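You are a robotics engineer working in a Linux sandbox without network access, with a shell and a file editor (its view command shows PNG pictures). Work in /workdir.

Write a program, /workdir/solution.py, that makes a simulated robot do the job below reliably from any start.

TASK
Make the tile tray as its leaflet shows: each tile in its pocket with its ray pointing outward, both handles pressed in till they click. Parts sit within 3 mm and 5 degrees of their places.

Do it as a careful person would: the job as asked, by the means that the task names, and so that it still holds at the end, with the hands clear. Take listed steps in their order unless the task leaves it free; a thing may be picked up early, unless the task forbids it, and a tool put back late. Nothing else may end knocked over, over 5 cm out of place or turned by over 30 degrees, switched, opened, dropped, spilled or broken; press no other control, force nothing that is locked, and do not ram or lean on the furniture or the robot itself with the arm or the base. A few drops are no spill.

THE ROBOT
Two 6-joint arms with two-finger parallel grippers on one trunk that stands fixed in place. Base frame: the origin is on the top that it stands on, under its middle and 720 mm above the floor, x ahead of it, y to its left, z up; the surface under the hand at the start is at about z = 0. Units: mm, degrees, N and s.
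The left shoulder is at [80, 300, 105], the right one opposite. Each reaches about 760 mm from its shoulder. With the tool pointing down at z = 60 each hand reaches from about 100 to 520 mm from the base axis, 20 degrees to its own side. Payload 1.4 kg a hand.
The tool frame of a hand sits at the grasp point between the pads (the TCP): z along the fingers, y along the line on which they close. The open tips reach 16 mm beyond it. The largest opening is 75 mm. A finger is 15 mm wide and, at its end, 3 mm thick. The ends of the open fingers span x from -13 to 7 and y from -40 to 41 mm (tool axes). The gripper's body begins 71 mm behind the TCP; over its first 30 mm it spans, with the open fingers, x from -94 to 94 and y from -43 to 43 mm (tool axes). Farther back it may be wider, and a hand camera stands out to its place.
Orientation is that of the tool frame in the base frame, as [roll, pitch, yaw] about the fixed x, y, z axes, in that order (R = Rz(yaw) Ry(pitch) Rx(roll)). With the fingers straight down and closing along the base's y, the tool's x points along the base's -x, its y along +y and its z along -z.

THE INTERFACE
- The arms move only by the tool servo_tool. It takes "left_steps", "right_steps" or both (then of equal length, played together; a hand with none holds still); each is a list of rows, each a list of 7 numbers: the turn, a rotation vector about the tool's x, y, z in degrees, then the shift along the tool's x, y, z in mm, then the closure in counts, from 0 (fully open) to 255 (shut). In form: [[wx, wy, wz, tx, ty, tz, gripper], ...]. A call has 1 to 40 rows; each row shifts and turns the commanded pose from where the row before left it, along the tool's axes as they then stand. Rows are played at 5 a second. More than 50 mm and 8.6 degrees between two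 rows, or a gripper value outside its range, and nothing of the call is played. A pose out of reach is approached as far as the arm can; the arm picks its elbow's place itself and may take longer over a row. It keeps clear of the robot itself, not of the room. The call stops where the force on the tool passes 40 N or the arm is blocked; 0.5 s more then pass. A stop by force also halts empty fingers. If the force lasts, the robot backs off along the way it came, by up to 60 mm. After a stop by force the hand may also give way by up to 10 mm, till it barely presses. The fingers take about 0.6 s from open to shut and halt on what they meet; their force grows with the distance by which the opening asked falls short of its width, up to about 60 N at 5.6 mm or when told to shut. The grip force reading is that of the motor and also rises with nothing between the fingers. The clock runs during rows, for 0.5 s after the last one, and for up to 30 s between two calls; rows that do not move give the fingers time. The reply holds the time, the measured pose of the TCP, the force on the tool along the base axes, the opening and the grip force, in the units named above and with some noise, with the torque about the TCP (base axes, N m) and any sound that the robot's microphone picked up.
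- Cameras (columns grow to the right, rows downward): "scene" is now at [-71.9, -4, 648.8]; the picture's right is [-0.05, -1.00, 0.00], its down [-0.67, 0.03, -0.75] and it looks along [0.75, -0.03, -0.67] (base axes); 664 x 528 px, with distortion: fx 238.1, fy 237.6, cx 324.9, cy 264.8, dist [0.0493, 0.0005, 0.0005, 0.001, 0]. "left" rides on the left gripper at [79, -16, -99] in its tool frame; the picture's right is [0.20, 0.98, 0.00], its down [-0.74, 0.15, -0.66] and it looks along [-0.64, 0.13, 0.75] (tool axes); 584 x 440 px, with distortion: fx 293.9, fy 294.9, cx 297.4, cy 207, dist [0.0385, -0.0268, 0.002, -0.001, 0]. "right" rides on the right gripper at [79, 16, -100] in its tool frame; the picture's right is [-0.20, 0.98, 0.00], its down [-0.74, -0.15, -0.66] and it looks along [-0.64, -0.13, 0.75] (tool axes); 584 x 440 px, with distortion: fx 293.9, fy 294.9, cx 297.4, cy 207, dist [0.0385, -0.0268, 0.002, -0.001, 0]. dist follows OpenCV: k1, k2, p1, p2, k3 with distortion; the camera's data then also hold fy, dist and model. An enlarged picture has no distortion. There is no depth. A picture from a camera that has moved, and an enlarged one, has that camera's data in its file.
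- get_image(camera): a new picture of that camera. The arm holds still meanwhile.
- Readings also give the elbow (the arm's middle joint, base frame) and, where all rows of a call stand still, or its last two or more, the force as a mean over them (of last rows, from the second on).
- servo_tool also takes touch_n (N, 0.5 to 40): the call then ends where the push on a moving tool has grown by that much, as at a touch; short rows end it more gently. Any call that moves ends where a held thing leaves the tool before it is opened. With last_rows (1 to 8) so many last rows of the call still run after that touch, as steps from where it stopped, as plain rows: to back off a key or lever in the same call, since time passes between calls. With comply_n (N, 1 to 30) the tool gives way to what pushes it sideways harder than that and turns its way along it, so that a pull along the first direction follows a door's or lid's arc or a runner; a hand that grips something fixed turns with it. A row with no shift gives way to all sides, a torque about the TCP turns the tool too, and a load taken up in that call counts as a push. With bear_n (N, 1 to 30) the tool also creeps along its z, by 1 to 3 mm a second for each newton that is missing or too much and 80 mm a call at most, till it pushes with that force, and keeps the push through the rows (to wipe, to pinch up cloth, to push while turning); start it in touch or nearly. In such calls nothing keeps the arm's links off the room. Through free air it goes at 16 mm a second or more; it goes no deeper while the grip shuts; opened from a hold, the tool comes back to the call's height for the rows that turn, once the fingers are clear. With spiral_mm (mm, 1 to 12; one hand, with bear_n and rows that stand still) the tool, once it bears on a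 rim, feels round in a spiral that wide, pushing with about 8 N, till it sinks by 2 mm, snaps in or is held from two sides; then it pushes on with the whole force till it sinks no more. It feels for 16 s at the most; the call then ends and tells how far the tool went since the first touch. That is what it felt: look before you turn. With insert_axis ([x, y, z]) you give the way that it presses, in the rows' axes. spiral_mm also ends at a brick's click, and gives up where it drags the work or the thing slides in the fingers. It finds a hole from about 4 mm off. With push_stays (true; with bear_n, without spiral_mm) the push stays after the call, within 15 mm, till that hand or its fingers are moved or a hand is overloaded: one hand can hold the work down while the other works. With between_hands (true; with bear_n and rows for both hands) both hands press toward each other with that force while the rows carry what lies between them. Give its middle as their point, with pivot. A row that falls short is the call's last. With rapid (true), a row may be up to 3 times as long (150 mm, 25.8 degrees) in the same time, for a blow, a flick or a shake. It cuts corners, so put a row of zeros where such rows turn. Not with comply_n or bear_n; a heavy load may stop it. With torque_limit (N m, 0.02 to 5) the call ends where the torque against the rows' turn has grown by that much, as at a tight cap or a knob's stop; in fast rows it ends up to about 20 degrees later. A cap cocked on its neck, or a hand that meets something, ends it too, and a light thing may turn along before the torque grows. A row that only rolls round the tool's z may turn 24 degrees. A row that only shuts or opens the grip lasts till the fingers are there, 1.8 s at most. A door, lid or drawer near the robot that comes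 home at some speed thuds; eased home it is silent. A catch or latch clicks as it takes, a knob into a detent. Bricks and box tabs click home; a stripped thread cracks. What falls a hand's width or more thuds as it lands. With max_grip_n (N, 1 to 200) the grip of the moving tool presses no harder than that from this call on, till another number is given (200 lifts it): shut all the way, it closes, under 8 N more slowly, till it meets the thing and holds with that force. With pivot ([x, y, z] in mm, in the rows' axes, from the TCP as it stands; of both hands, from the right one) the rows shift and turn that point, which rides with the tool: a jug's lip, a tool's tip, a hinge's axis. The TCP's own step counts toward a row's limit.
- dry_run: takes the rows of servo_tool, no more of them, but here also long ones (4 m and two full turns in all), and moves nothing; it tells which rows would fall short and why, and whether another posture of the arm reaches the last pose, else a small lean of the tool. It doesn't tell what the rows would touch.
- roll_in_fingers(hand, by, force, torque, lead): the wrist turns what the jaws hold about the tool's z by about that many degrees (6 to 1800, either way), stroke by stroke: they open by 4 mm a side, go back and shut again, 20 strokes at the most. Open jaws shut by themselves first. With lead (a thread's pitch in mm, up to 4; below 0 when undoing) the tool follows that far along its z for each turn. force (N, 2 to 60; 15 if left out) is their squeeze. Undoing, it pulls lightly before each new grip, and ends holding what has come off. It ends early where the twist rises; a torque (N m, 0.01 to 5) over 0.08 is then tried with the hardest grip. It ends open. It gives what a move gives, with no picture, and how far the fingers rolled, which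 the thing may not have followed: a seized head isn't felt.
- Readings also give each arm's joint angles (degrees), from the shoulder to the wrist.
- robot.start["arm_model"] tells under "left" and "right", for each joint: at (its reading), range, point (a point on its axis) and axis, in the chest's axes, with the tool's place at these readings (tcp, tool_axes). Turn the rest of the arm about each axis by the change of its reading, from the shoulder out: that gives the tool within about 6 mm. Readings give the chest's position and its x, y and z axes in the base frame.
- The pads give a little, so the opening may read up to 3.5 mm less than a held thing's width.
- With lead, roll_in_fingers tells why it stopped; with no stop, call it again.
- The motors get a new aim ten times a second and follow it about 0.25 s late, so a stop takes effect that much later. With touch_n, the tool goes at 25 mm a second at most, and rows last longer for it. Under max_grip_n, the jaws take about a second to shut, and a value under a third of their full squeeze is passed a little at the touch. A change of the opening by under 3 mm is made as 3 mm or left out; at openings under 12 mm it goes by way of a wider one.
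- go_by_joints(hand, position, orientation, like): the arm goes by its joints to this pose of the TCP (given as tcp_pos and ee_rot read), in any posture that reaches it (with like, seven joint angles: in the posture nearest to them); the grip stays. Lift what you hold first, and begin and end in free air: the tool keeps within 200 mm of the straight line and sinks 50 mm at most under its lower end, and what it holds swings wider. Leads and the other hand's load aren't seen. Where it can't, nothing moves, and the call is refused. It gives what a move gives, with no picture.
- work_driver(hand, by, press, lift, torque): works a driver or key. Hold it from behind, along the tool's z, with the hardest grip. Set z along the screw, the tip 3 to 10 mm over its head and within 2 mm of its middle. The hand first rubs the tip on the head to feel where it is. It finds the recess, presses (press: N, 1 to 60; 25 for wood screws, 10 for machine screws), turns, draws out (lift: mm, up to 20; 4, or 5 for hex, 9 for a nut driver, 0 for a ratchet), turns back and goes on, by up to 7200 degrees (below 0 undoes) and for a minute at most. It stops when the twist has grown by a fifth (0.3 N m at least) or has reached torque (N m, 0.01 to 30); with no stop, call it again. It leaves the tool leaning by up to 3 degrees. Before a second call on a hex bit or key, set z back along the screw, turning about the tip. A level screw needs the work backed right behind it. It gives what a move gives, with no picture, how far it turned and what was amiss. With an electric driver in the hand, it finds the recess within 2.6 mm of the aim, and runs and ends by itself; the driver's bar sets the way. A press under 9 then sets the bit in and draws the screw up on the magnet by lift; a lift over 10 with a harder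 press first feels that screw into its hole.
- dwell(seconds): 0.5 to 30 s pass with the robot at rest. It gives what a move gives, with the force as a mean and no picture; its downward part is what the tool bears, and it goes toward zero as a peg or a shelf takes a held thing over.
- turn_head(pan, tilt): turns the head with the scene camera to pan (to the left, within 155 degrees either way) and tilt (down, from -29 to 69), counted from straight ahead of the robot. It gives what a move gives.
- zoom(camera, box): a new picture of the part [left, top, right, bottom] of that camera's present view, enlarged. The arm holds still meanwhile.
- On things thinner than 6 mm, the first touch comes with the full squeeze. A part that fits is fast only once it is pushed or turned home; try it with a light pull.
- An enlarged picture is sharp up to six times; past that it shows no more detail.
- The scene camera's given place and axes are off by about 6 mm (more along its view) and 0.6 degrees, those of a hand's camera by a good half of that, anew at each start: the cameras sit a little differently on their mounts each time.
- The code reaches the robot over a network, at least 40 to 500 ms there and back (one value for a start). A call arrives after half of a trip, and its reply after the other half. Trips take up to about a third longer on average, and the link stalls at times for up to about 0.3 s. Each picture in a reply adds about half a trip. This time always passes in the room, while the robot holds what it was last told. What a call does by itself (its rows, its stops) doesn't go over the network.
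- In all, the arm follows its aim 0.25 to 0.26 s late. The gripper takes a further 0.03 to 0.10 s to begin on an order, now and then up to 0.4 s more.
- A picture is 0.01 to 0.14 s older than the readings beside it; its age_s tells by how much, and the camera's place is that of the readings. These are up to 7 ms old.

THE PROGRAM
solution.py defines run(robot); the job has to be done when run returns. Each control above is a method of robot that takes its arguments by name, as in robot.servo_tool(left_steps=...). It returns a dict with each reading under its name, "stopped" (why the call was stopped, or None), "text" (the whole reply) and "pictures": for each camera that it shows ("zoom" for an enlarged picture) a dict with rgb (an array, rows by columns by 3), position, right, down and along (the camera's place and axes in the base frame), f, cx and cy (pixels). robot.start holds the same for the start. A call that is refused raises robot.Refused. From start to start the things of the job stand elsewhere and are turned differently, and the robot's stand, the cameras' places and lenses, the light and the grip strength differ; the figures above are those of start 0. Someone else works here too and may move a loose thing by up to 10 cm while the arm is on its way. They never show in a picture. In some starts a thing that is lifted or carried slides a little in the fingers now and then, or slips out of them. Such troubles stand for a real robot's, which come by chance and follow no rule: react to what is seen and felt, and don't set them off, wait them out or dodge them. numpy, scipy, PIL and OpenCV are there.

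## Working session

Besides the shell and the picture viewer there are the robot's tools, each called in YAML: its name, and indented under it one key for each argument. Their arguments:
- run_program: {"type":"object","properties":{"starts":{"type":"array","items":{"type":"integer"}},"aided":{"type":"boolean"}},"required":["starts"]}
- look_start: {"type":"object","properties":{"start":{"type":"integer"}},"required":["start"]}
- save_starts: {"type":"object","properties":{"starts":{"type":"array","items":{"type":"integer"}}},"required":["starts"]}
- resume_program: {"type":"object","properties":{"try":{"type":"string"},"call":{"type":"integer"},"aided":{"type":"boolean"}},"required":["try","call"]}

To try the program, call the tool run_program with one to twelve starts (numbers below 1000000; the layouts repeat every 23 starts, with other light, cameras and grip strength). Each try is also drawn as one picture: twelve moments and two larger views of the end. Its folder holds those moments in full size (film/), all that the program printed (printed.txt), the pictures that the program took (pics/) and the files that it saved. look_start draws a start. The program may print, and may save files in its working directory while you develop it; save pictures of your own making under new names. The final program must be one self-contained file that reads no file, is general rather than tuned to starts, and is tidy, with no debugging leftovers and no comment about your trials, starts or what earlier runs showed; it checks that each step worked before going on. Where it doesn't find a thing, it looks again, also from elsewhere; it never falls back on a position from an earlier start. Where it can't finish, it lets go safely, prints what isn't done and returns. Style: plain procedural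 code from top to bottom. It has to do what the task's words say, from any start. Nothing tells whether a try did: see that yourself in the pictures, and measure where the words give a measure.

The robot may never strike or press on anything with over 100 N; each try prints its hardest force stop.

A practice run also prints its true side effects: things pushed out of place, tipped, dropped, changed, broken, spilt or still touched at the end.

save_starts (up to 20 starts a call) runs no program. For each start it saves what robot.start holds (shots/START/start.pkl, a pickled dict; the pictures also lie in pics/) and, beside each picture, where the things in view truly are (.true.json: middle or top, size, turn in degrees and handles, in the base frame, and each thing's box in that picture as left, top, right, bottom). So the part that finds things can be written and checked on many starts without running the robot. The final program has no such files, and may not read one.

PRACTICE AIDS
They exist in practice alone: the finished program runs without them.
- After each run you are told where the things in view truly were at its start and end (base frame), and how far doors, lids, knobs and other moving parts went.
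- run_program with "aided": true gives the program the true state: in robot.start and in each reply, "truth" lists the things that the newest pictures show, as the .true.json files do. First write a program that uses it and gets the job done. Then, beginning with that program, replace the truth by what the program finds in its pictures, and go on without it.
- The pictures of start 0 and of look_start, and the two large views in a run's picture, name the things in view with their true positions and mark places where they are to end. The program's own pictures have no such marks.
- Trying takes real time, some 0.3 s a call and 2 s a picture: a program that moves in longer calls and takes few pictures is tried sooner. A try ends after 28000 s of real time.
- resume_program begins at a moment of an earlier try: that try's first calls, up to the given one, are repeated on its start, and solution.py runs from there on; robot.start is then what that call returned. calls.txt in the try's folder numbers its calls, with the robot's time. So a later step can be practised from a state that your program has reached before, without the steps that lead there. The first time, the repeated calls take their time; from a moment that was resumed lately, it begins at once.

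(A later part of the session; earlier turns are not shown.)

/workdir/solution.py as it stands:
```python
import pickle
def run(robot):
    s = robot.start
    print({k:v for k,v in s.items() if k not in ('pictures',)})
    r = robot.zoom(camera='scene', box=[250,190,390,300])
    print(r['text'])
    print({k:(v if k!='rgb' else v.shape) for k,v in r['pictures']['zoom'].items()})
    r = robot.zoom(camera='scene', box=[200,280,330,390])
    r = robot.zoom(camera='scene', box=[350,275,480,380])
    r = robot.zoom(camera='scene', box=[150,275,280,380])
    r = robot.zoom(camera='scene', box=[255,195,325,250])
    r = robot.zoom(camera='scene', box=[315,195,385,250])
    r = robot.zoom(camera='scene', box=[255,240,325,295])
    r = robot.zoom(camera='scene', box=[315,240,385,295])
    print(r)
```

View /workdir/pics/all.png

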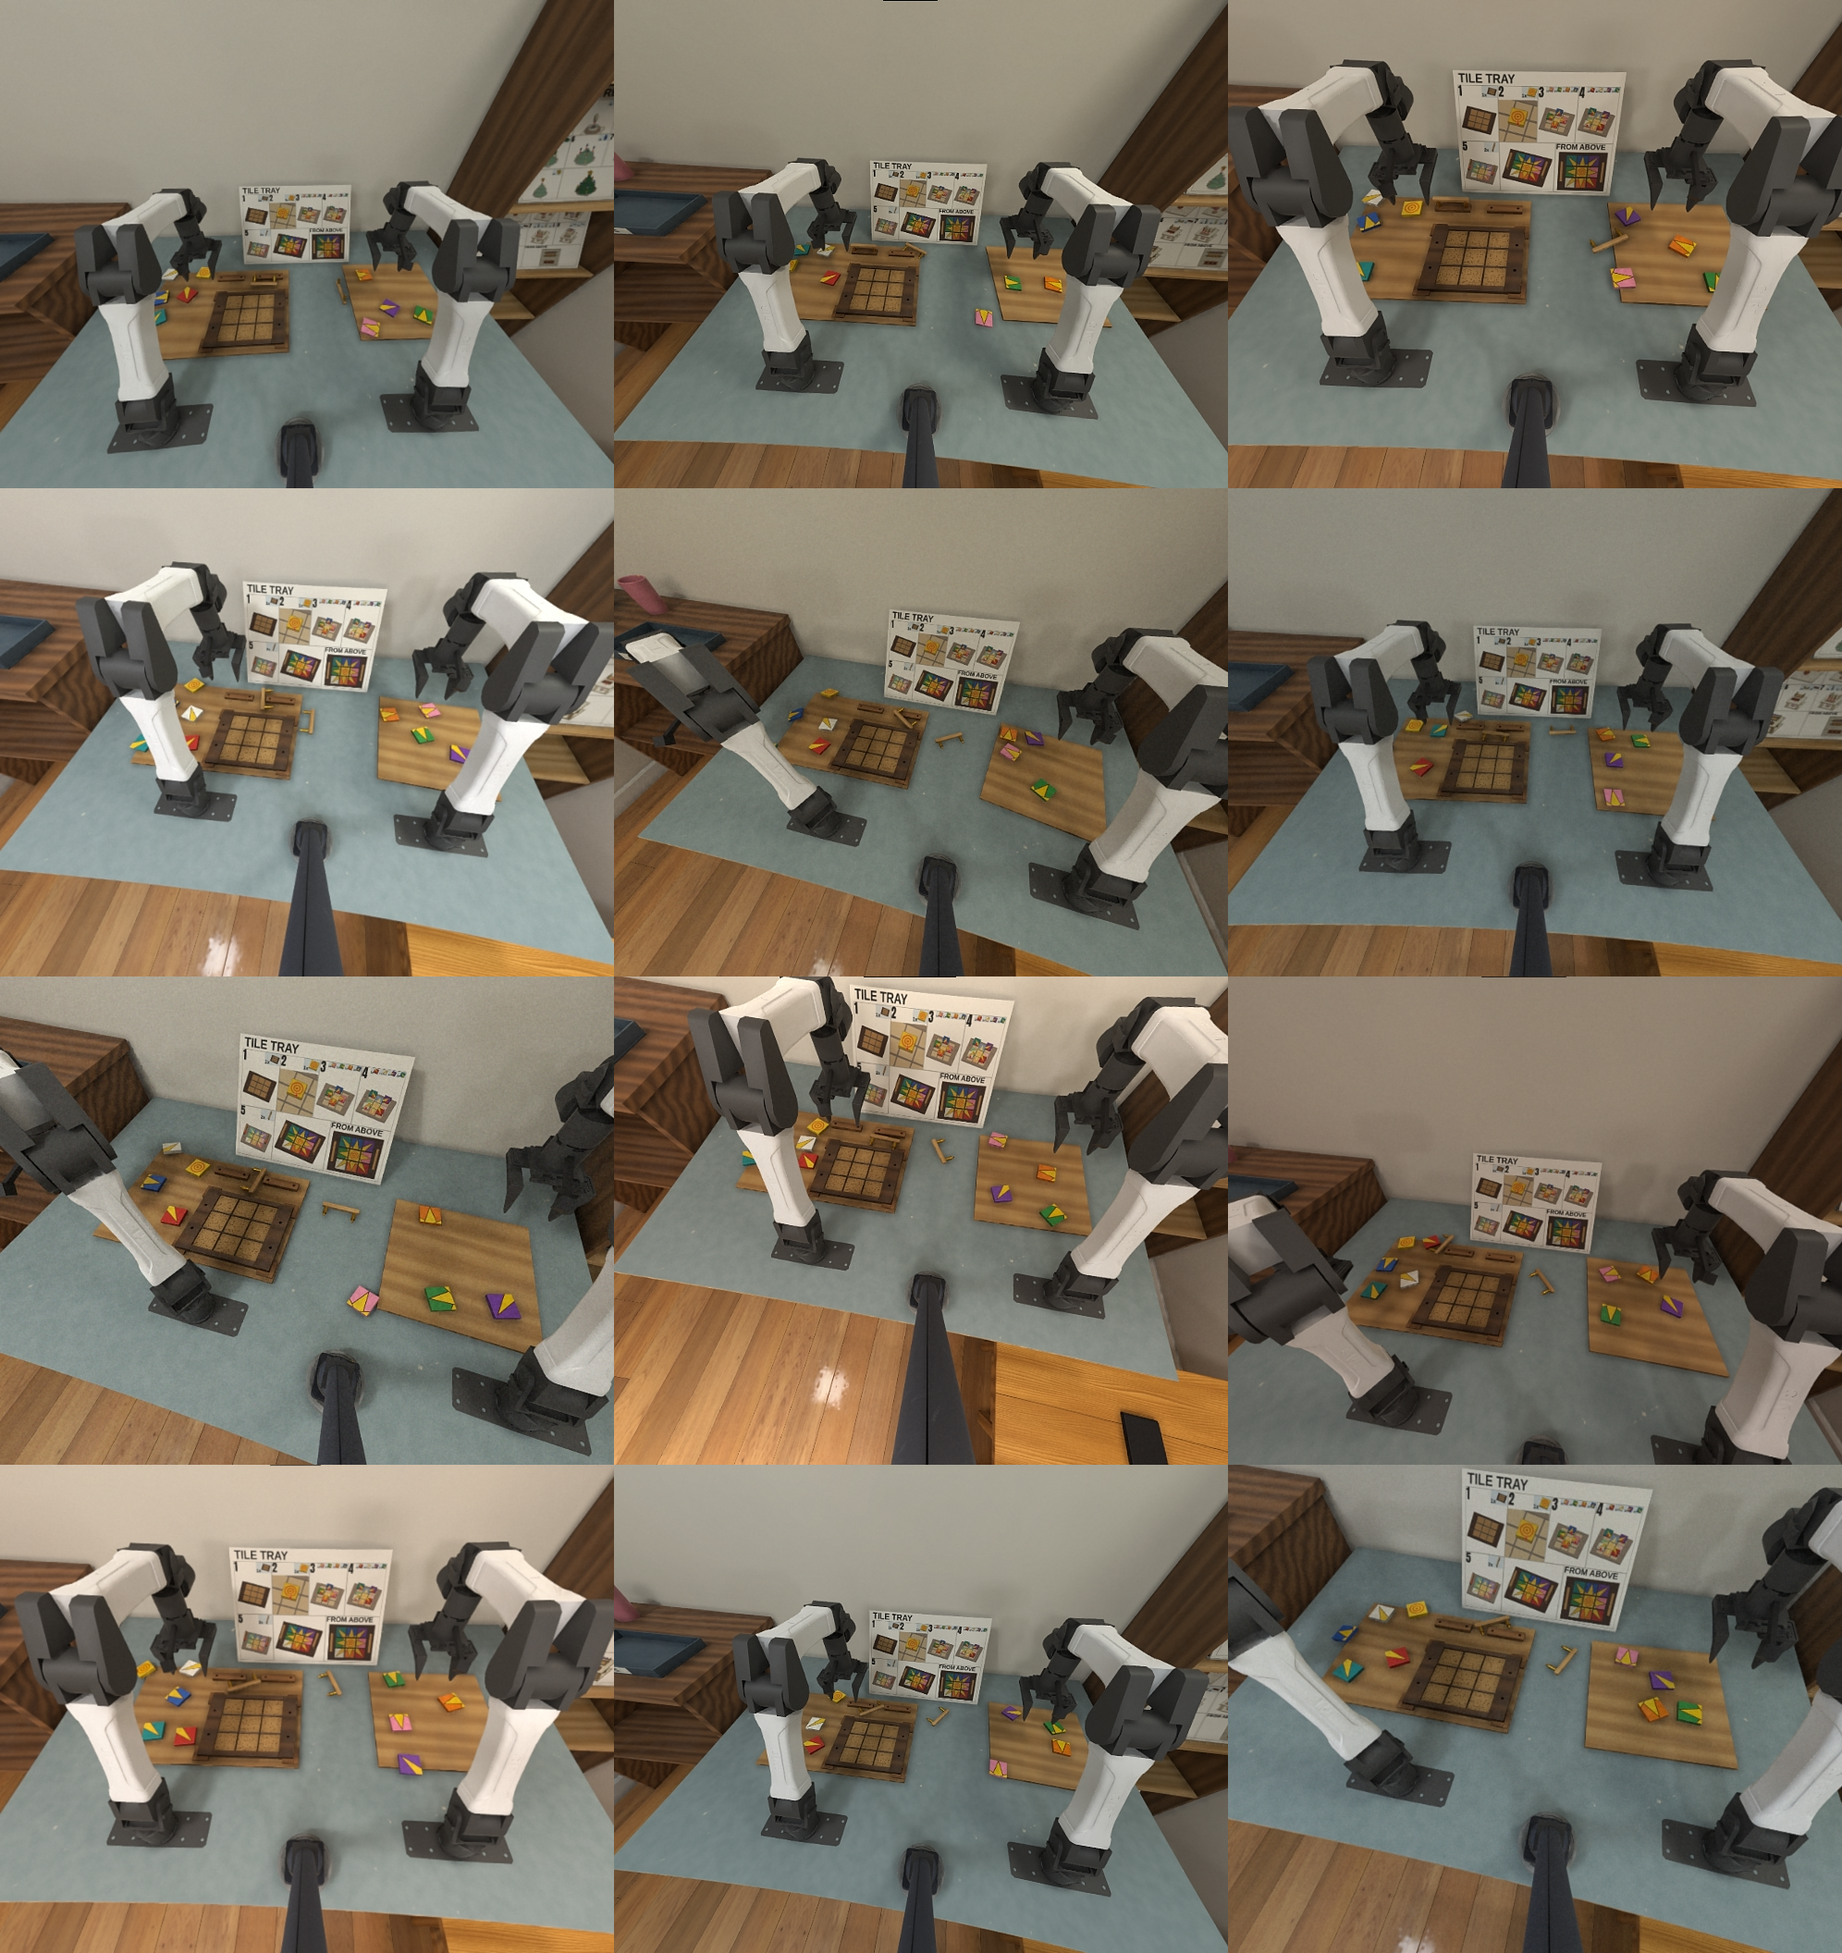

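```bash
cd /workdir; python3 -c "
import json,pickle,numpy as np
for s in range(12):
    t=json.load(open(f'shots/{s}/pics/000_scene.true.json'))
    st=pickle.load(open(f'shots/{s}/start.pkl','rb'))
    print('start',s, st['left_tcp_pos'],st['left_ee_rot'],st['right_tcp_pos'],st['right_ee_rot'],st['head pan, tilt'],st['pictures']['scene']['position'],st['pictures']['scene']['f'],st['pictures']['left']['f'],st['pictures']['left']['rgb'].shape, st['chest position'])
    print('    ',' '.join('%s(%d,%d,%d,%d%s)'%(x['name'][:3],*x['centre'],x['yaw'],' T%d'%x['tilt'] if x['tilt'] else '') for x in t['things'] if x['name'].endswith(' tile')))
print(st['pictures']['left'].keys())
for s in range(12):
    st=pickle.load(open(f'shots/{s}/start.pkl','rb'))
    from scipy.spatial.transform import Rotation as Ro
    for h in ('left','right'):
        R=Ro.from_euler('xyz',st[h+'_ee_rot'],degrees=True).as_matrix(); p=st['pictures'][h]
        print(s,h,np.round(R.T@(p['position']-st[h+'_tcp_pos']),1),np.round(R.T@p['along'],3),np.round(R.T@p['right'],3),p['f'],p['cx'],p['cy'])
"
```

```text
start 0 [398.4, 295.5, 113.0] [-179.6, -0.1, 179.9] [396.0, -297.2, 130.0] [-179.8, -0.8, 179.9] [-2.6, 41.8] [-71.9  -4.  648.8] 238.1 293.9 (440, 584, 3) [-0.0, -0.0, 105.1]
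     tea(320,428,15,-151) blu(395,450,15,15) pur(323,-307,15,-133) gre(295,-401,15,147) yel(502,333,15,-9) pin(258,-225,15,65) whi(499,455,15,-101) ora(464,-260,15,5) red(403,365,15,-117)
start 1 [392.0, 295.7, 122.4] [-179.7, -1.5, 180.0] [396.9, -295.6, 124.5] [179.6, -0.9, 179.8] [3.7, 46.1] [-75.7   5.5 642.2] 242.3 293.9 (440, 584, 3) [-0.1, -0.0, 105.1]
     tea(463,465,15,99) pur(281,-464,15,-105) gre(366,-292,15,86) yel(386,480,12,-178 T18) pin(240,-182,5,172) whi(466,376,15,-106) ora(371,-420,15,164) red(344,319,15,-14)
start 2 [395.9, 295.5, 121.3] [-179.6, -0.6, -179.9] [396.9, -295.4, 124.5] [179.5, -0.9, 179.9] [2.5, 54.1] [-83.5   3.3 631.1] 329.7 293.9 (440, 584, 3) [0.1, -0.2, 105.1]
     tea(262,405,15,94) blu(411,438,15,-58) pur(457,-236,15,118) gre(266,-403,15,178) yel(462,339,15,-84) pin(269,-197,15,-85) whi(498,452,15,74) ora(366,-352,15,144) red(286,480,12,91 T18)
start 3 [397.1, 295.3, 127.2] [-179.5, 0.0, -180.0] [397.2, -295.3, 124.1] [179.6, -0.9, 179.8] [6.4, 57.0] [-87.4   8.1 627.2] 257.7 293.9 (440, 584, 3) [-0.1, -0.0, 104.9]
     tea(211,509,15,170) blu(357,497,15,-17) pur(279,-393,15,166) gre(334,-303,15,21) yel(451,446,15,149) pin(431,-336,15,-67) whi(331,408,15,163) ora(400,-212,15,13) red(226,377,15,12)
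start 4 [189.9, 627.9, 119.5] [179.5, -0.2, -179.8] [396.0, -295.6, 124.7] [179.7, -1.2, 179.9] [13.6, 51.5] [-83.   18.7 634.6] 259.7 293.9 (440, 584, 3) [-0.2, -0.1, 105.0]
     tea(224,582,12,5 T16) blu(384,579,13,-154 T15) pur(463,-233,15,-171) gre(284,-245,15,143) yel(516,513,13,-104 T18) pin(390,-160,15,60) whi(365,445,15,3) ora(461,-153,15,82) red(276,430,15,-18)
start 5 [396.0, 295.7, 121.1] [-179.6, -0.5, -179.9] [397.2, -295.8, 124.2] [179.6, -0.9, -179.9] [1.9, 49.5] [-78.8   2.7 637.4] 259.3 293.9 (440, 584, 3) [-0.0, -0.1, 105.0]
     tea(445,334,15,2) blu(348,481,12,93 T17) pur(352,-245,15,88) gre(433,-345,15,-89) yel(464,422,15,-93) pin(225,-221,15,1) whi(523,268,12,-132 T13) ora(456,-236,15,-162) red(299,343,15,-30)
start 6 [190.0, 627.5, 119.0] [179.6, -0.1, -179.7] [396.5, -296.2, 124.5] [179.7, -1.0, 179.9] [16.2, 55.0] [-87.5  21.  629.8] 335.2 293.9 (440, 584, 3) [-0.0, -0.1, 105.1]
     tea(242,635,11,-97 T15) blu(330,565,15,-177) pur(231,-287,15,107) gre(212,-171,15,-71) yel(412,478,15,167) pin(165,-24,10,-23 T11) whi(466,589,14,126 T16) ora(422,-140,15,97) red(248,458,15,-87)
start 7 [394.0, 295.6, 121.9] [-179.5, -0.9, -179.8] [396.7, -295.9, 124.4] [179.6, -1.0, 179.7] [9.9, 65.1] [-97.9  10.8 617.6] 274.9 293.9 (440, 584, 3) [-0.0, -0.0, 104.9]
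     tea(299,563,15,113) blu(423,567,15,-145) pur(308,-160,15,106) gre(265,-295,15,-50) yel(451,417,15,-114) pin(499,-141,15,78) whi(380,430,15,92) ora(399,-282,15,172) red(318,404,15,91)
start 8 [160.7, 540.3, 123.7] [179.7, -0.2, -180.0] [393.2, -295.6, 125.9] [179.6, -1.6, 179.8] [8.8, 40.7] [-72.1  13.6 650.5] 273.8 293.9 (440, 584, 3) [0.1, 0.1, 105.0]
     tea(295,515,15,-94) blu(387,533,15,96) pur(378,-311,15,158) gre(324,-147,15,-9) yel(485,523,15,20) pin(459,-156,15,116) whi(345,436,15,29) ora(477,-269,15,54) red(501,443,15,-51)
start 9 [394.5, 296.2, 122.0] [-179.6, -0.8, -179.8] [397.7, -295.5, 124.8] [179.7, -0.7, 179.9] [2.3, 55.3] [-85.    3.  629.4] 314.2 293.9 (440, 584, 3) [-0.0, 0.2, 105.1]
     tea(283,386,15,99) blu(394,357,15,151) pur(216,-236,15,-2) gre(478,-238,15,13) yel(492,482,12,-137 T13) pin(331,-233,15,-176) whi(498,348,15,-112) ora(400,-375,15,-159) red(271,303,15,-83)
start 10 [397.7, 295.6, 126.2] [-179.6, -0.2, -180.0] [397.3, -295.5, 124.4] [179.6, -0.9, 179.9] [7.7, 47.9] [-78.   11.1 639.6] 247.7 293.9 (440, 584, 3) [0.0, 0.0, 105.0]
     blu(367,513,15,36) pur(507,-265,15,48) gre(462,-397,15,-159) yel(498,379,15,153) pin(278,-196,15,-8) whi(361,403,15,-93) ora(382,-396,15,-100) red(281,373,15,-43)
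start 11 [189.7, 628.5, 118.7] [179.4, -0.2, -179.8] [396.8, -295.8, 124.6] [179.6, -1.0, 179.8] [12.7, 59.2] [-91.1  15.6 624.5] 340.0 293.9 (440, 584, 3) [0.0, 0.2, 105.1]
     tea(276,518,15,73) blu(385,586,11,-9 T14) pur(405,-197,15,11) gre(329,-255,15,-93) yel(504,443,15,31) pin(459,-115,15,-7) whi(469,525,15,175) ora(320,-179,15,-57) red(339,426,15,-55)
dict_keys(['position', 'right', 'down', 'along', 'f', 'cx', 'cy', 'fy', 'dist', 'model', 'age_s', 'rgb'])
0 left [ 79.2 -16.8 -99.6] [-0.644  0.134  0.753] [0.204 0.979 0.   ] 293.9 297.4 207.0
0 right [ 78.9  16.3 -99.5] [-0.643 -0.133  0.754] [-0.202  0.979  0.   ] 293.9 297.4 207.0
1 left [ 79.2 -16.4 -99.9] [-0.643  0.132  0.755] [0.203 0.979 0.001] 293.9 297.4 207.0
1 right [ 78.9  16.5 -99.8] [-0.642 -0.135  0.755] [-0.204  0.979  0.002] 293.9 297.4 207.0
2 left [  79.4  -16.6 -100. ] [-0.644  0.133  0.754] [ 0.202  0.979 -0.001] 293.9 297.4 207.0
2 right [ 79.   16.6 -99.6] [-0.643 -0.133  0.754] [-0.203  0.979 -0.   ] 293.9 297.4 207.0
3 left [  79.3  -16.4 -100. ] [-0.642  0.135  0.755] [ 0.204  0.979 -0.001] 293.9 297.4 207.0
3 right [ 79.1  16.8 -99.6] [-0.643 -0.132  0.755] [-0.202  0.979 -0.   ] 293.9 297.4 207.0
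4 left [ 79.1 -16.1 -99.6] [-0.645  0.132  0.753] [0.201 0.98  0.   ] 293.9 297.4 207.0
4 right [ 79.   16.1 -99.6] [-0.644 -0.133  0.753] [-0.204  0.979 -0.001] 293.9 297.4 207.0
5 left [ 79.1 -16.4 -99.7] [-0.643  0.133  0.754] [ 0.202  0.979 -0.001] 293.9 297.4 207.0
5 right [ 78.9  16.4 -99.6] [-0.642 -0.134  0.754] [-0.204  0.979  0.   ] 293.9 297.4 207.0
6 left [  79.   -16.1 -100. ] [-0.644  0.134  0.753] [ 0.202  0.979 -0.002] 293.9 297.4 207.0
6 right [ 79.   16.3 -99.7] [-0.644 -0.132  0.754] [-0.204  0.979 -0.003] 293.9 297.4 207.0
7 left [ 78.5 -16.2 -99.9] [-0.642  0.134  0.755] [ 0.202  0.979 -0.002] 293.9 297.4 207.0
7 right [ 78.8  16.1 -99.5] [-0.641 -0.132  0.756] [-0.201  0.979  0.   ] 293.9 297.4 207.0
8 left [ 78.5 -16.6 -99.4] [-0.643  0.134  0.754] [ 0.203  0.979 -0.001] 293.9 297.4 207.0
8 right [ 79.2  16.3 -99.5] [-0.643 -0.133  0.754] [-0.203  0.979 -0.001] 293.9 297.4 207.0
9 left [ 78.6 -16.5 -99.7] [-0.641  0.135  0.756] [ 0.203  0.979 -0.002] 293.9 297.4 207.0
9 right [ 78.9  16.1 -99.5] [-0.641 -0.131  0.756] [-0.202  0.979 -0.001] 293.9 297.4 207.0
10 left [ 79.1 -16.8 -99.6] [-0.642  0.135  0.754] [ 0.205  0.979 -0.001] 293.9 297.4 207.0
10 right [ 79.3  16.2 -99.6] [-0.642 -0.132  0.755] [-0.201  0.98  -0.   ] 293.9 297.4 207.0
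11 left [ 79.1 -16.2 -99.5] [-0.643  0.134  0.754] [ 0.204  0.979 -0.   ] 293.9 297.4 207.0
11 right [ 78.6  16.4 -99.3] [-0.642 -0.132  0.755] [-0.201  0.98  -0.   ] 293.9 297.4 207.0
```

View /workdir/runs/002_start0/film.png

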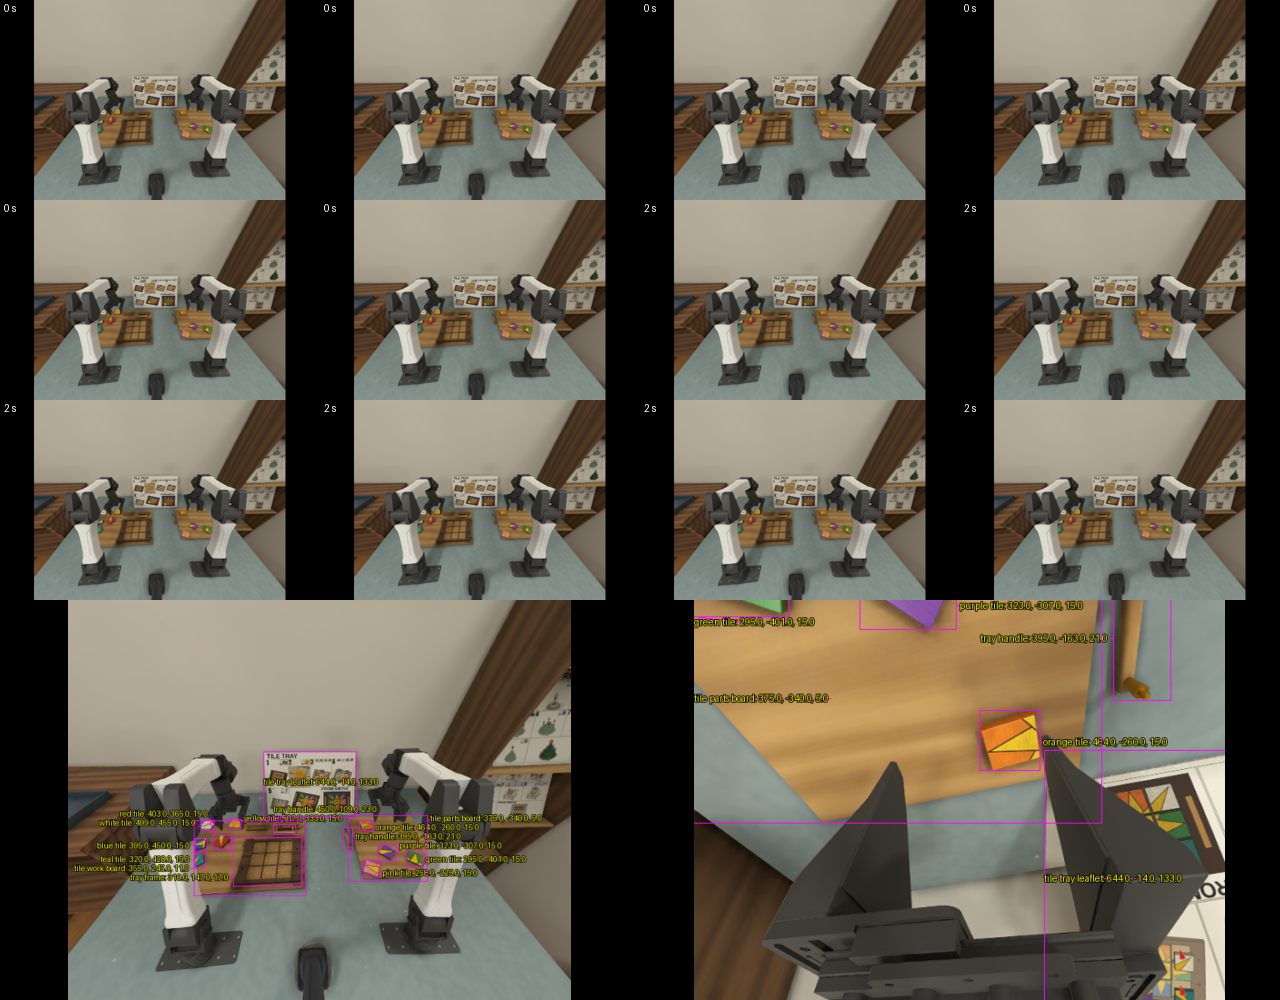

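```bash
mkdir -p /workdir/dev; cd /workdir/dev; cat > kin0.py <<'EOF'
import pickle,numpy as np
from scipy.spatial.transform import Rotation as Ro
st=pickle.load(open('/workdir/shots/0/start.pkl','rb'))
def fk(m,q,chest=np.array([0,0,105.1])):
    T=np.eye(4); pts=[];ax=[]
    for i in range(7):
        a=np.array(m['axis'][i],float); p=np.array(m['point'][i],float)
        pts.append(T[:3,:3]@p+T[:3,3]+chest); ax.append(T[:3,:3]@a)
        if not a.any(): continue
        R=Ro.from_rotvec(a/np.linalg.norm(a)*np.radians(q[i]-m['at'][i])).as_matrix()
        J=np.eye(4);J[:3,:3]=R;J[:3,3]=p-R@p
        T=T@J
    E=np.eye(4);E[:3,:3]=np.array(m['tool_axes']).T;E[:3,3]=m['tcp']
    T=T@E;T[:3,3]+=chest
    return T,np.array(pts),np.array(ax)
def ik(m,Tg,q0):
    q=np.array(q0,float);lo,hi=np.array(m['range']).T
    for it in range(60):
        T,p,a=fk(m,q)
        e=np.r_[Tg[:3,3]-T[:3,3],200*Ro.from_matrix(Tg[:3,:3]@T[:3,:3].T).as_rotvec()]
        if np.abs(e).max()<.01:break
        J=np.vstack([np.cross(a,T[:3,3]-p).T,200*a.T])
        dq=np.degrees(np.linalg.solve(J.T@J+25*np.eye(7),J.T@e))
        q=np.clip(q+dq*min(1,15/np.abs(dq).max()),lo,hi)
    return q,np.linalg.norm(e)
if __name__=='__main__':
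    np.set_printoptions(precision=1,suppress=True,linewidth=200)
    for h in ('left','right'):
        m=st['arm_model'][h]
        T,p,a=fk(m,[0,0,0,90,90,90,0]);print(h,T,p,a,sep='\n')
    m=st['arm_model']['left']
    for z in (25,60,100,150,200,250):
      for tilt in (0,15,30):
        ok=[]
        for r in range(60,700,10):
            Tg=np.eye(4);Tg[:3,:3]=Ro.from_euler('y',180-tilt,degrees=True).as_matrix();Tg[:3,3]=[60+r,300,z]
            q,e=ik(m,Tg,m['at'])
            if e<.5: ok.append(r)
        print(z,tilt,ok[:1],ok[-1:],len(ok))
EOF
python3 kin0.py
```

```text
left
[[ -1.   -0.   -0.  281. ]
 [ -0.    1.   -0.  300. ]
 [  0.   -0.   -1.  188.8]
 [  0.    0.    0.    1. ]]
[[ 60.  300.   64.2]
 [ 80.  300.  105.1]
 [ 80.  300.  105.1]
 [ 80.  300.  369.1]
 [325.  300.  429.1]
 [364.5 300.  355.1]
 [325.  300.  319.8]]
[[ 0.  0. -1.]
 [ 0.  1.  0.]
 [ 0.  0.  0.]
 [ 0.  1.  0.]
 [ 0.  1.  0.]
 [ 1. -0. -0.]
 [ 0.  0.  1.]]
right
[[  -1.     0.     0.   281. ]
 [   0.     1.    -0.  -300.1]
 [  -0.    -0.    -1.   188.8]
 [   0.     0.     0.     1. ]]
[[  60.  -300.    64.2]
 [  80.  -300.   105.1]
 [  80.  -300.   105.1]
 [  80.  -300.   369.1]
 [ 325.  -300.   429.1]
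 [ 364.5 -300.   355.1]
 [ 325.  -300.   319.9]]
[[ 0.  0.  1.]
 [ 0.  1.  0.]
 [ 0.  0.  0.]
 [ 0.  1.  0.]
 [ 0.  1.  0.]
 [-1.  0.  0.]
 [ 0. -0. -1.]]
25 0 [60] [460] 41
25 15 [60] [530] 48
25 30 [60] [590] 54
60 0 [60] [440] 39
60 15 [60] [510] 46
60 30 [60] [580] 53
100 0 [60] [410] 36
100 15 [60] [490] 44
100 30 [60] [560] 51
150 0 [100] [340] 25
150 15 [70] [460] 40
150 30 [60] [530] 48
200 0 [] [] 0
200 15 [130] [400] 28
200 30 [80] [500] 43
250 0 [] [] 0
250 15 [] [] 0
250 30 [130] [450] 33
```

```bash
cd /workdir/dev; cat > lib0.py <<'EOF'
import numpy as np, cv2, pickle, time
from scipy.spatial.transform import Rotation as Ro
np.set_printoptions(precision=2,suppress=True,linewidth=200)
def pose(p,R):
    T=np.eye(4);T[:3,:3]=R;T[:3,3]=p;return T
def rd(r,h): return pose(r[h+'_tcp_pos'],Ro.from_euler('xyz',r[h+'_ee_rot'],degrees=True).as_matrix())
def down(x,y,z,yaw=0,tilt=0): return pose([x,y,z],Ro.from_euler('yz',[180-tilt,yaw],degrees=True).as_matrix())
def rows(A,B,g,step=25,turn=6):
    w=Ro.from_matrix(A[:3,:3].T@B[:3,:3]).as_rotvec(degrees=True);d=B[:3,3]-A[:3,3]
    n=int(max(1,np.ceil(np.linalg.norm(d)/step),np.ceil(np.linalg.norm(w)/turn)))
    out=[];R=A[:3,:3]
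    for i in range(n):
        out.append([*map(float,w/n),*map(float,R.T@d/n),g]);R=R@Ro.from_rotvec(w/n,degrees=True).as_matrix()
    return out
def diff(A,B): return np.r_[B[:3,3]-A[:3,3],Ro.from_matrix(B[:3,:3]@A[:3,:3].T).as_rotvec(degrees=True)]
EOF
cat > e1.py <<'EOF'
def run(robot):
    r=robot.start;C=rd(r,'left');log=[]
    def go(B,**k):
        nonlocal C,r
        t=time.time()
        r=robot.servo_tool(left_steps=rows(C,B,0,**k));C=B
        print('%.1f'%r['time'],'cmd',B[:3,3],'err',diff(B,rd(r,'left')),r['left_wrist_force'],r['stopped'],list(r.get('pictures',{})),'%.2f'%(time.time()-t))
    def pic():
        t=time.time()
        p=robot.get_image(camera='left');log.append((dict(r),p));print('pic %.2f'%(time.time()-t))
    go(C);print(r['text']);go(C);go(C)
    go(down(340,147,120));pic()
    for i in range(3): go(C)
    go(down(340,147,70));pic()
    for i in range(8): go(down(340+i+1,147,70))
    for i in range(8): go(down(348-i-1,147,70))
    for i in range(8): go(down(340,147+i+1,70))
    for i in range(8): go(down(340,155-i-1,70))
    for i in range(8): go(down(340,147,70-i-1))
    for i in range(8): go(down(340,147,62+i+1))
    pic()
    go(down(310,147,50));pic()
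    robot.zoom(camera='left',box=[200,100,400,250])
    go(down(310,60,50));pic()
    robot.zoom(camera='left',box=[200,100,400,250])
    go(down(310,147,90,60));pic()
    go(down(310,147,90,-60));pic()
    go(down(310,147,90,-120));pic()
    go(down(310,147,90,0));pic()
    go(down(450,109,70,0));pic()
    robot.zoom(camera='left',box=[170,80,430,275])
    go(down(403,365,70,0));
    go(down(403,365,50,0));pic()
    robot.zoom(camera='left',box=[200,80,400,230])
    pickle.dump(log,open('log.pkl','wb'))
EOF
cat lib0.py e1.py > ../solution.py
```

```text
(no output)
```

run_program:
  starts: [0]
  aided: true

```text
start 0: the program ran to its end; ended at 79 s after 80 calls; force stops 0; side effects: none; picture: runs/003_start0/film.png
truly, at the start (base frame, mm): teal tile middle [320.0, 428.0, 15.0], turned -151.0 degrees; blue tile middle [395.0, 450.0, 15.0], turned 15.0 degrees; purple tile middle [323.0, -307.0, 15.0], turned -133.0 degrees; green tile middle [295.0, -401.0, 15.0], turned 147.0 degrees; yellow tile middle [502.0, 333.0, 15.0], turned -9.0 degrees; pink tile middle [258.0, -225.0, 15.0], turned 65.0 degrees; white tile middle [499.0, 455.0, 15.0], turned -101.0 degrees; orange tile middle [464.0, -260.0, 15.0], turned 5.0 degrees; red tile middle [403.0, 365.0, 15.0], turned -117.0 degrees; tray handle middle [450.0, 109.0, 23.0], turned 178.0 degrees; tray handle middle [395.0, -163.0, 21.0], turned 96.0 degrees; tile work board middle [355.0, 245.0, 11.0], turned -90.0 degrees; tile parts board middle [375.0, -340.0, 5.0], turned -90.0 degrees; tray frame middle [310.0, 147.0, 17.0], turned -90.0 degrees; tile tray leaflet middle [644.0, -14.0, 133.0], turned -91.0 degrees
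truly, at the end (base frame, mm): teal tile middle [320.0, 428.0, 15.0], turned -151.0 degrees; blue tile middle [395.0, 450.0, 15.0], turned 15.0 degrees; purple tile middle [323.0, -307.0, 15.0], turned -133.0 degrees; green tile middle [295.0, -401.0, 15.0], turned 147.0 degrees; yellow tile middle [502.0, 333.0, 15.0], turned -9.0 degrees; pink tile middle [258.0, -225.0, 15.0], turned 65.0 degrees; white tile middle [499.0, 455.0, 15.0], turned -101.0 degrees; orange tile middle [464.0, -260.0, 15.0], turned 5.0 degrees; red tile middle [403.0, 365.0, 15.0], turned -117.0 degrees; tray handle middle [450.0, 109.0, 23.0], turned 178.0 degrees; tray handle middle [395.0, -163.0, 21.0], turned 96.0 degrees; tile parts board middle [375.0, -340.0, 5.0], turned -90.0 degrees; tile work board middle [355.0, 245.0, 11.0], turned -90.0 degrees; tray frame middle [310.0, 147.0, 17.0], turned -90.0 degrees; tile tray leaflet middle [644.0, -14.0, 133.0], turned -91.0 degrees
37.9 cmd [340. 147.  70.] err [-2.7  1.4 -2.  -0.1  0.7 -0.1] [-0.3, 0.5, -0.5] None [] 0.72
38.8 cmd [340. 147.  69.] err [-2.5  1.  -1.1 -0.1  0.7 -0.1] [-1.0, 0.7, 0.0] None [] 0.45
39.7 cmd [340. 147.  68.] err [-2.1  1.  -0.2 -0.1  0.5 -0.1] [0.0, 0.7, 0.1] None [] 0.47
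40.6 cmd [340. 147.  67.] err [-1.4  0.5  1.  -0.2  0.4 -0.1] [0.1, 0.4, -0.5] None [] 0.49
41.5 cmd [340. 147.  66.] err [-0.7  0.   1.6 -0.3  0.2 -0.1] [-0.4, 0.1, 0.5] None [] 0.48
42.3 cmd [340. 147.  65.] err [-0.5  0.1  2.6 -0.3  0.1 -0.1] [0.7, -0.3, 1.4] None [] 0.44
43.2 cmd [340. 147.  64.] err [ 0.2 -0.3  2.7 -0.4  0.  -0.1] [0.8, -0.5, 0.9] None [] 0.69
44.1 cmd [340. 147.  63.] err [ 0.4  0.   2.7 -0.4 -0.1 -0.1] [0.4, -0.5, 0.4] None [] 0.48
45.0 cmd [340. 147.  62.] err [-0.3  0.   2.7 -0.4  0.  -0.1] [0.8, -0.7, 0.4] None [] 0.45
45.9 cmd [340. 147.  63.] err [-0.4  0.   1.7 -0.4  0.  -0.1] [0.2, -0.1, -0.1] None [] 0.47
46.7 cmd [340. 147.  64.] err [-0.6  0.1  0.7 -0.4  0.1 -0.1] [0.6, 0.1, 0.1] None [] 0.47
47.6 cmd [340. 147.  65.] err [-0.7  0.2 -0.2 -0.3  0.1 -0.1] [-0.1, -0.9, -0.3] None [] 0.45
48.5 cmd [340. 147.  66.] err [-0.8  0.3 -1.1 -0.3  0.1 -0.1] [-0.8, 1.2, 0.1] None [] 0.71
49.4 cmd [340. 147.  67.] err [-0.9  0.2 -1.8 -0.3  0.2 -0.1] [-1.3, 1.0, -0.5] None [] 0.47
50.3 cmd [340. 147.  68.] err [-1.3  0.3 -2.2 -0.3  0.2 -0.1] [-1.5, 0.1, -0.1] None [] 0.53
51.2 cmd [340. 147.  69.] err [-1.   0.7 -2.6 -0.3  0.3 -0.1] [-2.4, 0.6, -1.1] None [] 0.47
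52.0 cmd [340. 147.  70.] err [-0.8  0.2 -1.7 -0.3  0.2 -0.1] [-1.4, 0.5, -0.9] None [] 0.46
pic 0.65
53.4 cmd [310. 147.  50.] err [ 0.7  0.7 -1.  -0.1  0.6 -0.1] [2.4, -0.3, 0.5] None [] 0.65
pic 0.92
55.4 cmd [310.  60.  50.] err [ 0.   0.3  1.1 -0.7 -0.2 -0.1] [-2.0, 2.0, -1.6] None [] 0.84
pic 0.58
58.7 cmd [310. 147.  90.] err [ 2.4  -3.2  -2.   -0.15 -0.26 -0.8 ] [0.7, -0.2, 0.4] None [] 1.44
pic 0.89
63.6 cmd [310. 147.  90.] err [ 1.2   0.4  -2.3   0.19  0.46  0.9 ] [1.3, -0.9, 0.4] None [] 2.43
pic 0.62
66.8 cmd [310. 147.  90.] err [ 0.7   1.1  -1.3   0.28  0.3   0.8 ] [1.2, -0.7, 0.4] None [] 1.72
pic 1.43
71.7 cmd [310. 147.  90.] err [ 2.6 -1.9 -0.4  0.1 -0.1 -0.6] [2.3, -1.5, 1.4] None [] 2.52
pic 0.90
73.9 cmd [450. 109.  70.] err [ 3.8  -5.5  -0.2  -0.6  -1.6  -0.01] [-4.4, 1.0, -2.0] None [] 1.31
pic 0.67
77.3 cmd [403. 365.  70.] err [ 0.1 -0.9 -3.8  0.4  0.8  0.1] [2.2, -0.5, -0.3] None [] 1.59
78.2 cmd [403. 365.  50.] err [0.6 0.1 0.1 0.5 0.2 0.1] [2.0, 0.3, -0.4] None [] 0.75
pic 0.65
```

```bash
cd /workdir; d=$(ls -d runs/* | tail -1); echo $d; cat $d/printed.txt; ls $d $d/pics | tr '\n' ' '
```

```text
runs/003_start0
1.4 cmd [398.4 295.5 113. ] err [ 0.1 -0.3  0.   0.   0.   0. ] [0.1, 0.1, 1.0] None [] 0.72
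time: 1.4
left_tcp_pos: [398.5, 295.2, 113.0]
left_ee_rot: [-179.6, -0.1, 179.9]
left_wrist_force: [0.1, 0.1, 1.0]
left_mean force: [0.17, -0.1, 0.0]
left_torque: [-0.02, 0.01, 0.0]
left_finger_gap: 74.9
left_grasp_force: 0.1
left_joint angles: [0.6, 24.8, 0.0, 77.0, 78.2, 89.6, 0.5]
left_elbow: [191.0, 298.8, 345.1]
right_tcp_pos: [396.0, -297.0, 130.0]
right_ee_rot: [-179.8, -0.9, 179.9]
right_wrist_force: [0.9, -0.1, -0.1]
right_mean force: [0.07, -0.07, -0.09]
right_torque: [0.02, -0.01, -0.02]
right_finger_gap: 74.9
right_grasp_force: 0.0
right_joint angles: [0.5, 25.3, 0.0, 72.6, 83.0, 90.2, 0.6]
right_elbow: [192.9, -299.0, 343.9]
left joints allow a turn about the tool's z of: [120.0, -120.0]
chest position: [-0.0, -0.0, 105.1]
chest axes: [[1.0, 0.0, 0.0], [0.0, 1.0, 0.0], [0.0, 0.0, 1.0]]
head pan, tilt: [-2.6, 41.8]
2.3 cmd [398.4 295.5 113. ] err [ 0.1 -0.3  0.   0.   0.   0. ] [0.8, -0.6, -0.5] None [] 0.53
3.2 cmd [398.4 295.5 113. ] err [ 0.1 -0.3  0.   0.   0.   0. ] [-0.1, 0.4, 0.1] None [] 0.47
5.2 cmd [340. 147. 120.] err [ 0.4  0.5 -4.6 -0.1  0.7 -0.1] [0.6, -0.2, -0.1] None [] 1.01
pic 1.05
6.4 cmd [340. 147. 120.] err [ 0.3  0.3 -4.6 -0.1  0.7 -0.1] [1.6, -0.9, 0.8] None [] 0.55
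7.3 cmd [340. 147. 120.] err [ 0.2  0.3 -4.5 -0.1  0.7 -0.1] [0.9, -0.3, 0.7] None [] 0.47
8.2 cmd [340. 147. 120.] err [ 0.2  0.2 -4.5 -0.1  0.7 -0.1] [1.3, 0.1, 0.8] None [] 0.45
9.2 cmd [340. 147.  70.] err [ 1.4 -1.4  2.7 -0.5 -0.2 -0.1] [1.1, 0.0, 1.2] None [] 0.62
pic 0.68
10.4 cmd [341. 147.  70.] err [ 0.2 -1.   2.6 -0.5 -0.1 -0.1] [0.2, -0.9, 0.5] None [] 0.55
11.3 cmd [342. 147.  70.] err [-0.6 -0.8  2.4 -0.5 -0.1 -0.1] [-1.7, 0.3, -0.2] None [] 0.68
12.2 cmd [343. 147.  70.] err [-1.5 -0.5  2.1 -0.5 -0.1 -0. ] [-0.3, 0.2, 0.7] None [] 0.48
13.1 cmd [344. 147.  70.] err [-2.5  0.   1.2 -0.4  0.1  0. ] [-1.4, 1.6, 0.4] None [] 0.46
13.9 cmd [345. 147.  70.] err [-2.4 -0.8  1.1 -0.4  0.1  0. ] [-1.7, -0.3, -0.4] None [] 0.48
14.8 cmd [346. 147.  70.] err [-2.  -0.9  1.1 -0.4 -0.   0.1] [-0.9, 0.3, -0.2] None [] 0.45
15.7 cmd [347. 147.  70.] err [-2.5 -1.   1.1 -0.4 -0.   0.1] [-1.2, 0.5, -0.2] None [] 0.47
16.6 cmd [348. 147.  70.] err [-2.3 -1.1  1.1 -0.5 -0.1 -0. ] [-1.3, 1.0, -0.1] None [] 0.67
17.4 cmd [347. 147.  70.] err [-1.2 -1.1  1.1 -0.5 -0.1 -0. ] [-1.1, 0.3, -0.4] None [] 0.48
18.3 cmd [346. 147.  70.] err [-0.4 -1.4  1.1 -0.5 -0.1 -0. ] [-1.1, -0.2, 0.9] None [] 0.51
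19.2 cmd [345. 147.  70.] err [ 0.7 -1.3  1.2 -0.5 -0.2 -0. ] [-0.4, -0.3, 0.1] None [] 0.50
20.1 cmd [344. 147.  70.] err [ 1.3 -2.4  1.2 -0.5 -0.2 -0.2] [2.0, -0.6, -0.2] None [] 0.46
21.0 cmd [343. 147.  70.] err [-0.4 -1.1 -1.  -0.3  0.4 -0.2] [0.3, 0.5, 1.0] None [] 0.47
21.9 cmd [342. 147.  70.] err [-0.1 -1.  -1.4 -0.2  0.5 -0.2] [1.0, 0.2, 0.9] None [] 0.74
22.8 cmd [341. 147.  70.] err [ 0.8 -1.  -1.4 -0.2  0.5 -0.2] [1.0, -1.5, 0.8] None [] 0.41
23.6 cmd [340. 147.  70.] err [-0.3 -0.4 -2.  -0.1  0.7 -0.2] [2.6, -1.1, 0.4] None [] 0.45
24.5 cmd [340. 148.  70.] err [-0.2 -0.9 -2.1 -0.1  0.7 -0.2] [1.3, -0.2, -0.2] None [] 0.45
25.6 cmd [340. 149.  70.] err [-0.1 -1.3 -1.9 -0.1  0.7 -0.1] [1.6, -0.6, 0.2] None [] 0.50
26.5 cmd [340. 150.  70.] err [-0.6 -1.9 -1.8 -0.1  0.7  0. ] [1.7, -1.4, -0.9] None [] 0.44
27.3 cmd [340. 151.  70.] err [-1.3 -1.9 -2.2 -0.1  0.7  0. ] [1.8, -1.2, 0.0] None [] 0.78
28.2 cmd [340. 152.  70.] err [-1.5 -2.9 -2.1 -0.1  0.7  0. ] [1.3, -0.8, 1.4] None [] 0.44
29.1 cmd [340. 153.  70.] err [-1.9 -2.9 -2.  -0.1  0.7 -0.1] [1.7, -0.5, 0.7] None [] 0.44
30.0 cmd [340. 154.  70.] err [-1.9 -3.8 -2.  -0.1  0.7  0. ] [0.8, -0.9, 0.7] None [] 0.44
30.9 cmd [340. 155.  70.] err [-1.4 -3.1 -1.9 -0.1  0.7  0. ] [1.7, -0.8, 0.0] None [] 0.45
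31.7 cmd [340. 154.  70.] err [-1.5 -2.1 -2.  -0.1  0.7  0. ] [0.5, -0.5, 0.8] None [] 0.45
32.6 cmd [340. 153.  70.] err [-1.5 -1.8 -2.1 -0.1  0.7 -0.1] [0.6, -0.7, 0.0] None [] 0.68
33.5 cmd [340. 152.  70.] err [-1.7 -1.1 -2.1 -0.1  0.7 -0.1] [1.2, -0.7, 0.8] None [] 0.45
34.4 cmd [340. 151.  70.] err [-2.  -0.7 -2.  -0.1  0.7 -0.2] [1.9, -0.4, 0.1] None [] 0.47
35.3 cmd [340. 150.  70.] err [-2.1  0.3 -2.1 -0.1  0.7 -0.2] [1.0, 0.1, -0.2] None [] 0.46
36.2 cmd [340. 149.  70.] err [-2.4  0.7 -2.2 -0.1  0.7 -0.1] [0.7, 0.2, 0.3] None [] 0.44
37.0 cmd [340. 148.  70.] err [-2.3  1.7 -2.2 -0.1  0.7 -0.1] [0.1, 0.4, -0.1] None [] 0.46
37.9 cmd [340. 147.  70.] err [-2.7  1.4 -2.  -0.1  0.7 -0.1] [-0.3, 0.5, -0.5] None [] 0.72
38.8 cmd [340. 147.  69.] err [-2.5  1.  -1.1 -0.1  0.7 -0.1] [-1.0, 0.7, 0.0] None [] 0.45
39.7 cmd [340. 147.  68.] err [-2.1  1.  -0.2 -0.1  0.5 -0.1] [0.0, 0.7, 0.1] None [] 0.47
40.6 cmd [340. 147.  67.] err [-1.4  0.5  1.  -0.2  0.4 -0.1] [0.1, 0.4, -0.5] None [] 0.49
41.5 cmd [340. 147.  66.] err [-0.7  0.   1.6 -0.3  0.2 -0.1] [-0.4, 0.1, 0.5] None [] 0.48
42.3 cmd [340. 147.  65.] err [-0.5  0.1  2.6 -0.3  0.1 -0.1] [0.7, -0.3, 1.4] None [] 0.44
43.2 cmd [340. 147.  64.] err [ 0.2 -0.3  2.7 -0.4  0.  -0.1] [0.8, -0.5, 0.9] None [] 0.69
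44.1 cmd [340. 147.  63.] err [ 0.4  0.   2.7 -0.4 -0.1 -0.1] [0.4, -0.5, 0.4] None [] 0.48
45.0 cmd [340. 147.  62.] err [-0.3  0.   2.7 -0.4  0.  -0.1] [0.8, -0.7, 0.4] None [] 0.45
45.9 cmd [340. 147.  63.] err [-0.4  0.   1.7 -0.4  0.  -0.1] [0.2, -0.1, -0.1] None [] 0.47
46.7 cmd [340. 147.  64.] err [-0.6  0.1  0.7 -0.4  0.1 -0.1] [0.6, 0.1, 0.1] None [] 0.47
47.6 cmd [340. 147.  65.] err [-0.7  0.2 -0.2 -0.3  0.1 -0.1] [-0.1, -0.9, -0.3] None [] 0.45
48.5 cmd [340. 147.  66.] err [-0.8  0.3 -1.1 -0.3  0.1 -0.1] [-0.8, 1.2, 0.1] None [] 0.71
49.4 cmd [340. 147.  67.] err [-0.9  0.2 -1.8 -0.3  0.2 -0.1] [-1.3, 1.0, -0.5] None [] 0.47
50.3 cmd [340. 147.  68.] err [-1.3  0.3 -2.2 -0.3  0.2 -0.1] [-1.5, 0.1, -0.1] None [] 0.53
51.2 cmd [340. 147.  69.] err [-1.   0.7 -2.6 -0.3  0.3 -0.1] [-2.4, 0.6, -1.1] None [] 0.47
52.0 cmd [340. 147.  70.] err [-0.8  0.2 -1.7 -0.3  0.2 -0.1] [-1.4, 0.5, -0.9] None [] 0.46
pic 0.65
53.4 cmd [310. 147.  50.] err [ 0.7  0.7 -1.  -0.1  0.6 -0.1] [2.4, -0.3, 0.5] None [] 0.65
pic 0.92
55.4 cmd [310.  60.  50.] err [ 0.   0.3  1.1 -0.7 -0.2 -0.1] [-2.0, 2.0, -1.6] None [] 0.84
pic 0.58
58.7 cmd [310. 147.  90.] err [ 2.4  -3.2  -2.   -0.15 -0.26 -0.8 ] [0.7, -0.2, 0.4] None [] 1.44
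pic 0.89
63.6 cmd [310. 147.  90.] err [ 1.2   0.4  -2.3   0.19  0.46  0.9 ] [1.3, -0.9, 0.4] None [] 2.43
pic 0.62
66.8 cmd [310. 147.  90.] err [ 0.7   1.1  -1.3   0.28  0.3   0.8 ] [1.2, -0.7, 0.4] None [] 1.72
pic 1.43
71.7 cmd [310. 147.  90.] err [ 2.6 -1.9 -0.4  0.1 -0.1 -0.6] [2.3, -1.5, 1.4] None [] 2.52
pic 0.90
73.9 cmd [450. 109.  70.] err [ 3.8  -5.5  -0.2  -0.6  -1.6  -0.01] [-4.4, 1.0, -2.0] None [] 1.31
pic 0.67
77.3 cmd [403. 365.  70.] err [ 0.1 -0.9 -3.8  0.4  0.8  0.1] [2.2, -0.5, -0.3] None [] 1.59
78.2 cmd [403. 365.  50.] err [0.6 0.1 0.1 0.5 0.2 0.1] [2.0, 0.3, -0.4] None [] 0.75
pic 0.65
runs/003_start0: calls.txt film film.png log.pkl pics printed.txt solution.py  runs/003_start0/pics: 000_left.json 000_left.png 000_right.json 000_right.png 000_scene.json 000_scene.png 006_left.json 006_left.png 011_left.json 011_left.png 068_left.json 068_left.png 071_left.json 071_left.png 072_zoom.json 072_zoom.png 074_left.json 074_left.png 075_zoom.json 075_zoom.png 078_left.json 078_left.png 080_left.json 080_left.png 083_left.json 083_left.png 086_left.json 086_left.png 088_left.json 088_left.png 089_zoom.json 089_zoom.png 093_left.json 093_left.png 094_zoom.json 094_zoom.png 
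```

```bash
cd /workdir; cat > dev/mont.py <<'EOF'
#!/usr/bin/env python3
import sys,cv2,numpy as np,os
def mont(ims,cols,out='/workdir/pics/m.png',labels=None,scale=1):
    h=max(i.shape[0] for i in ims);w=max(i.shape[1] for i in ims)
    rows=(len(ims)+cols-1)//cols
    M=np.zeros((rows*h,cols*w,3),np.uint8)
    for k,i in enumerate(ims):
        y,x=k//cols*h,k%cols*w
        M[y:y+i.shape[0],x:x+i.shape[1]]=i
    if scale!=1:M=cv2.resize(M,None,fx=scale,fy=scale,interpolation=cv2.INTER_AREA)
    if labels:
        for k,l in enumerate(labels):
            y,x=int(k//cols*h*scale),int(k%cols*w*scale)
            cv2.putText(M,str(l),(x+3,y+14),0,.45,(0,0,0),3);cv2.putText(M,str(l),(x+3,y+14),0,.45,(0,255,255),1)
    cv2.imwrite(out,M)
if __name__=='__main__':
    cols=int(sys.argv[1]);scale=float(sys.argv[2]);fs=sys.argv[3:]
    mont([cv2.imread(f) for f in fs],cols,labels=[os.path.basename(f)[:-4] for f in fs],scale=scale)
EOF
chmod +x dev/mont.py; cd runs/003_start0/pics; ../../../dev/mont.py 3 1 006_left.png 071_left.png 072_zoom.png 075_zoom.png 089_zoom.png 094_zoom.png
```

```text
(no output)
```

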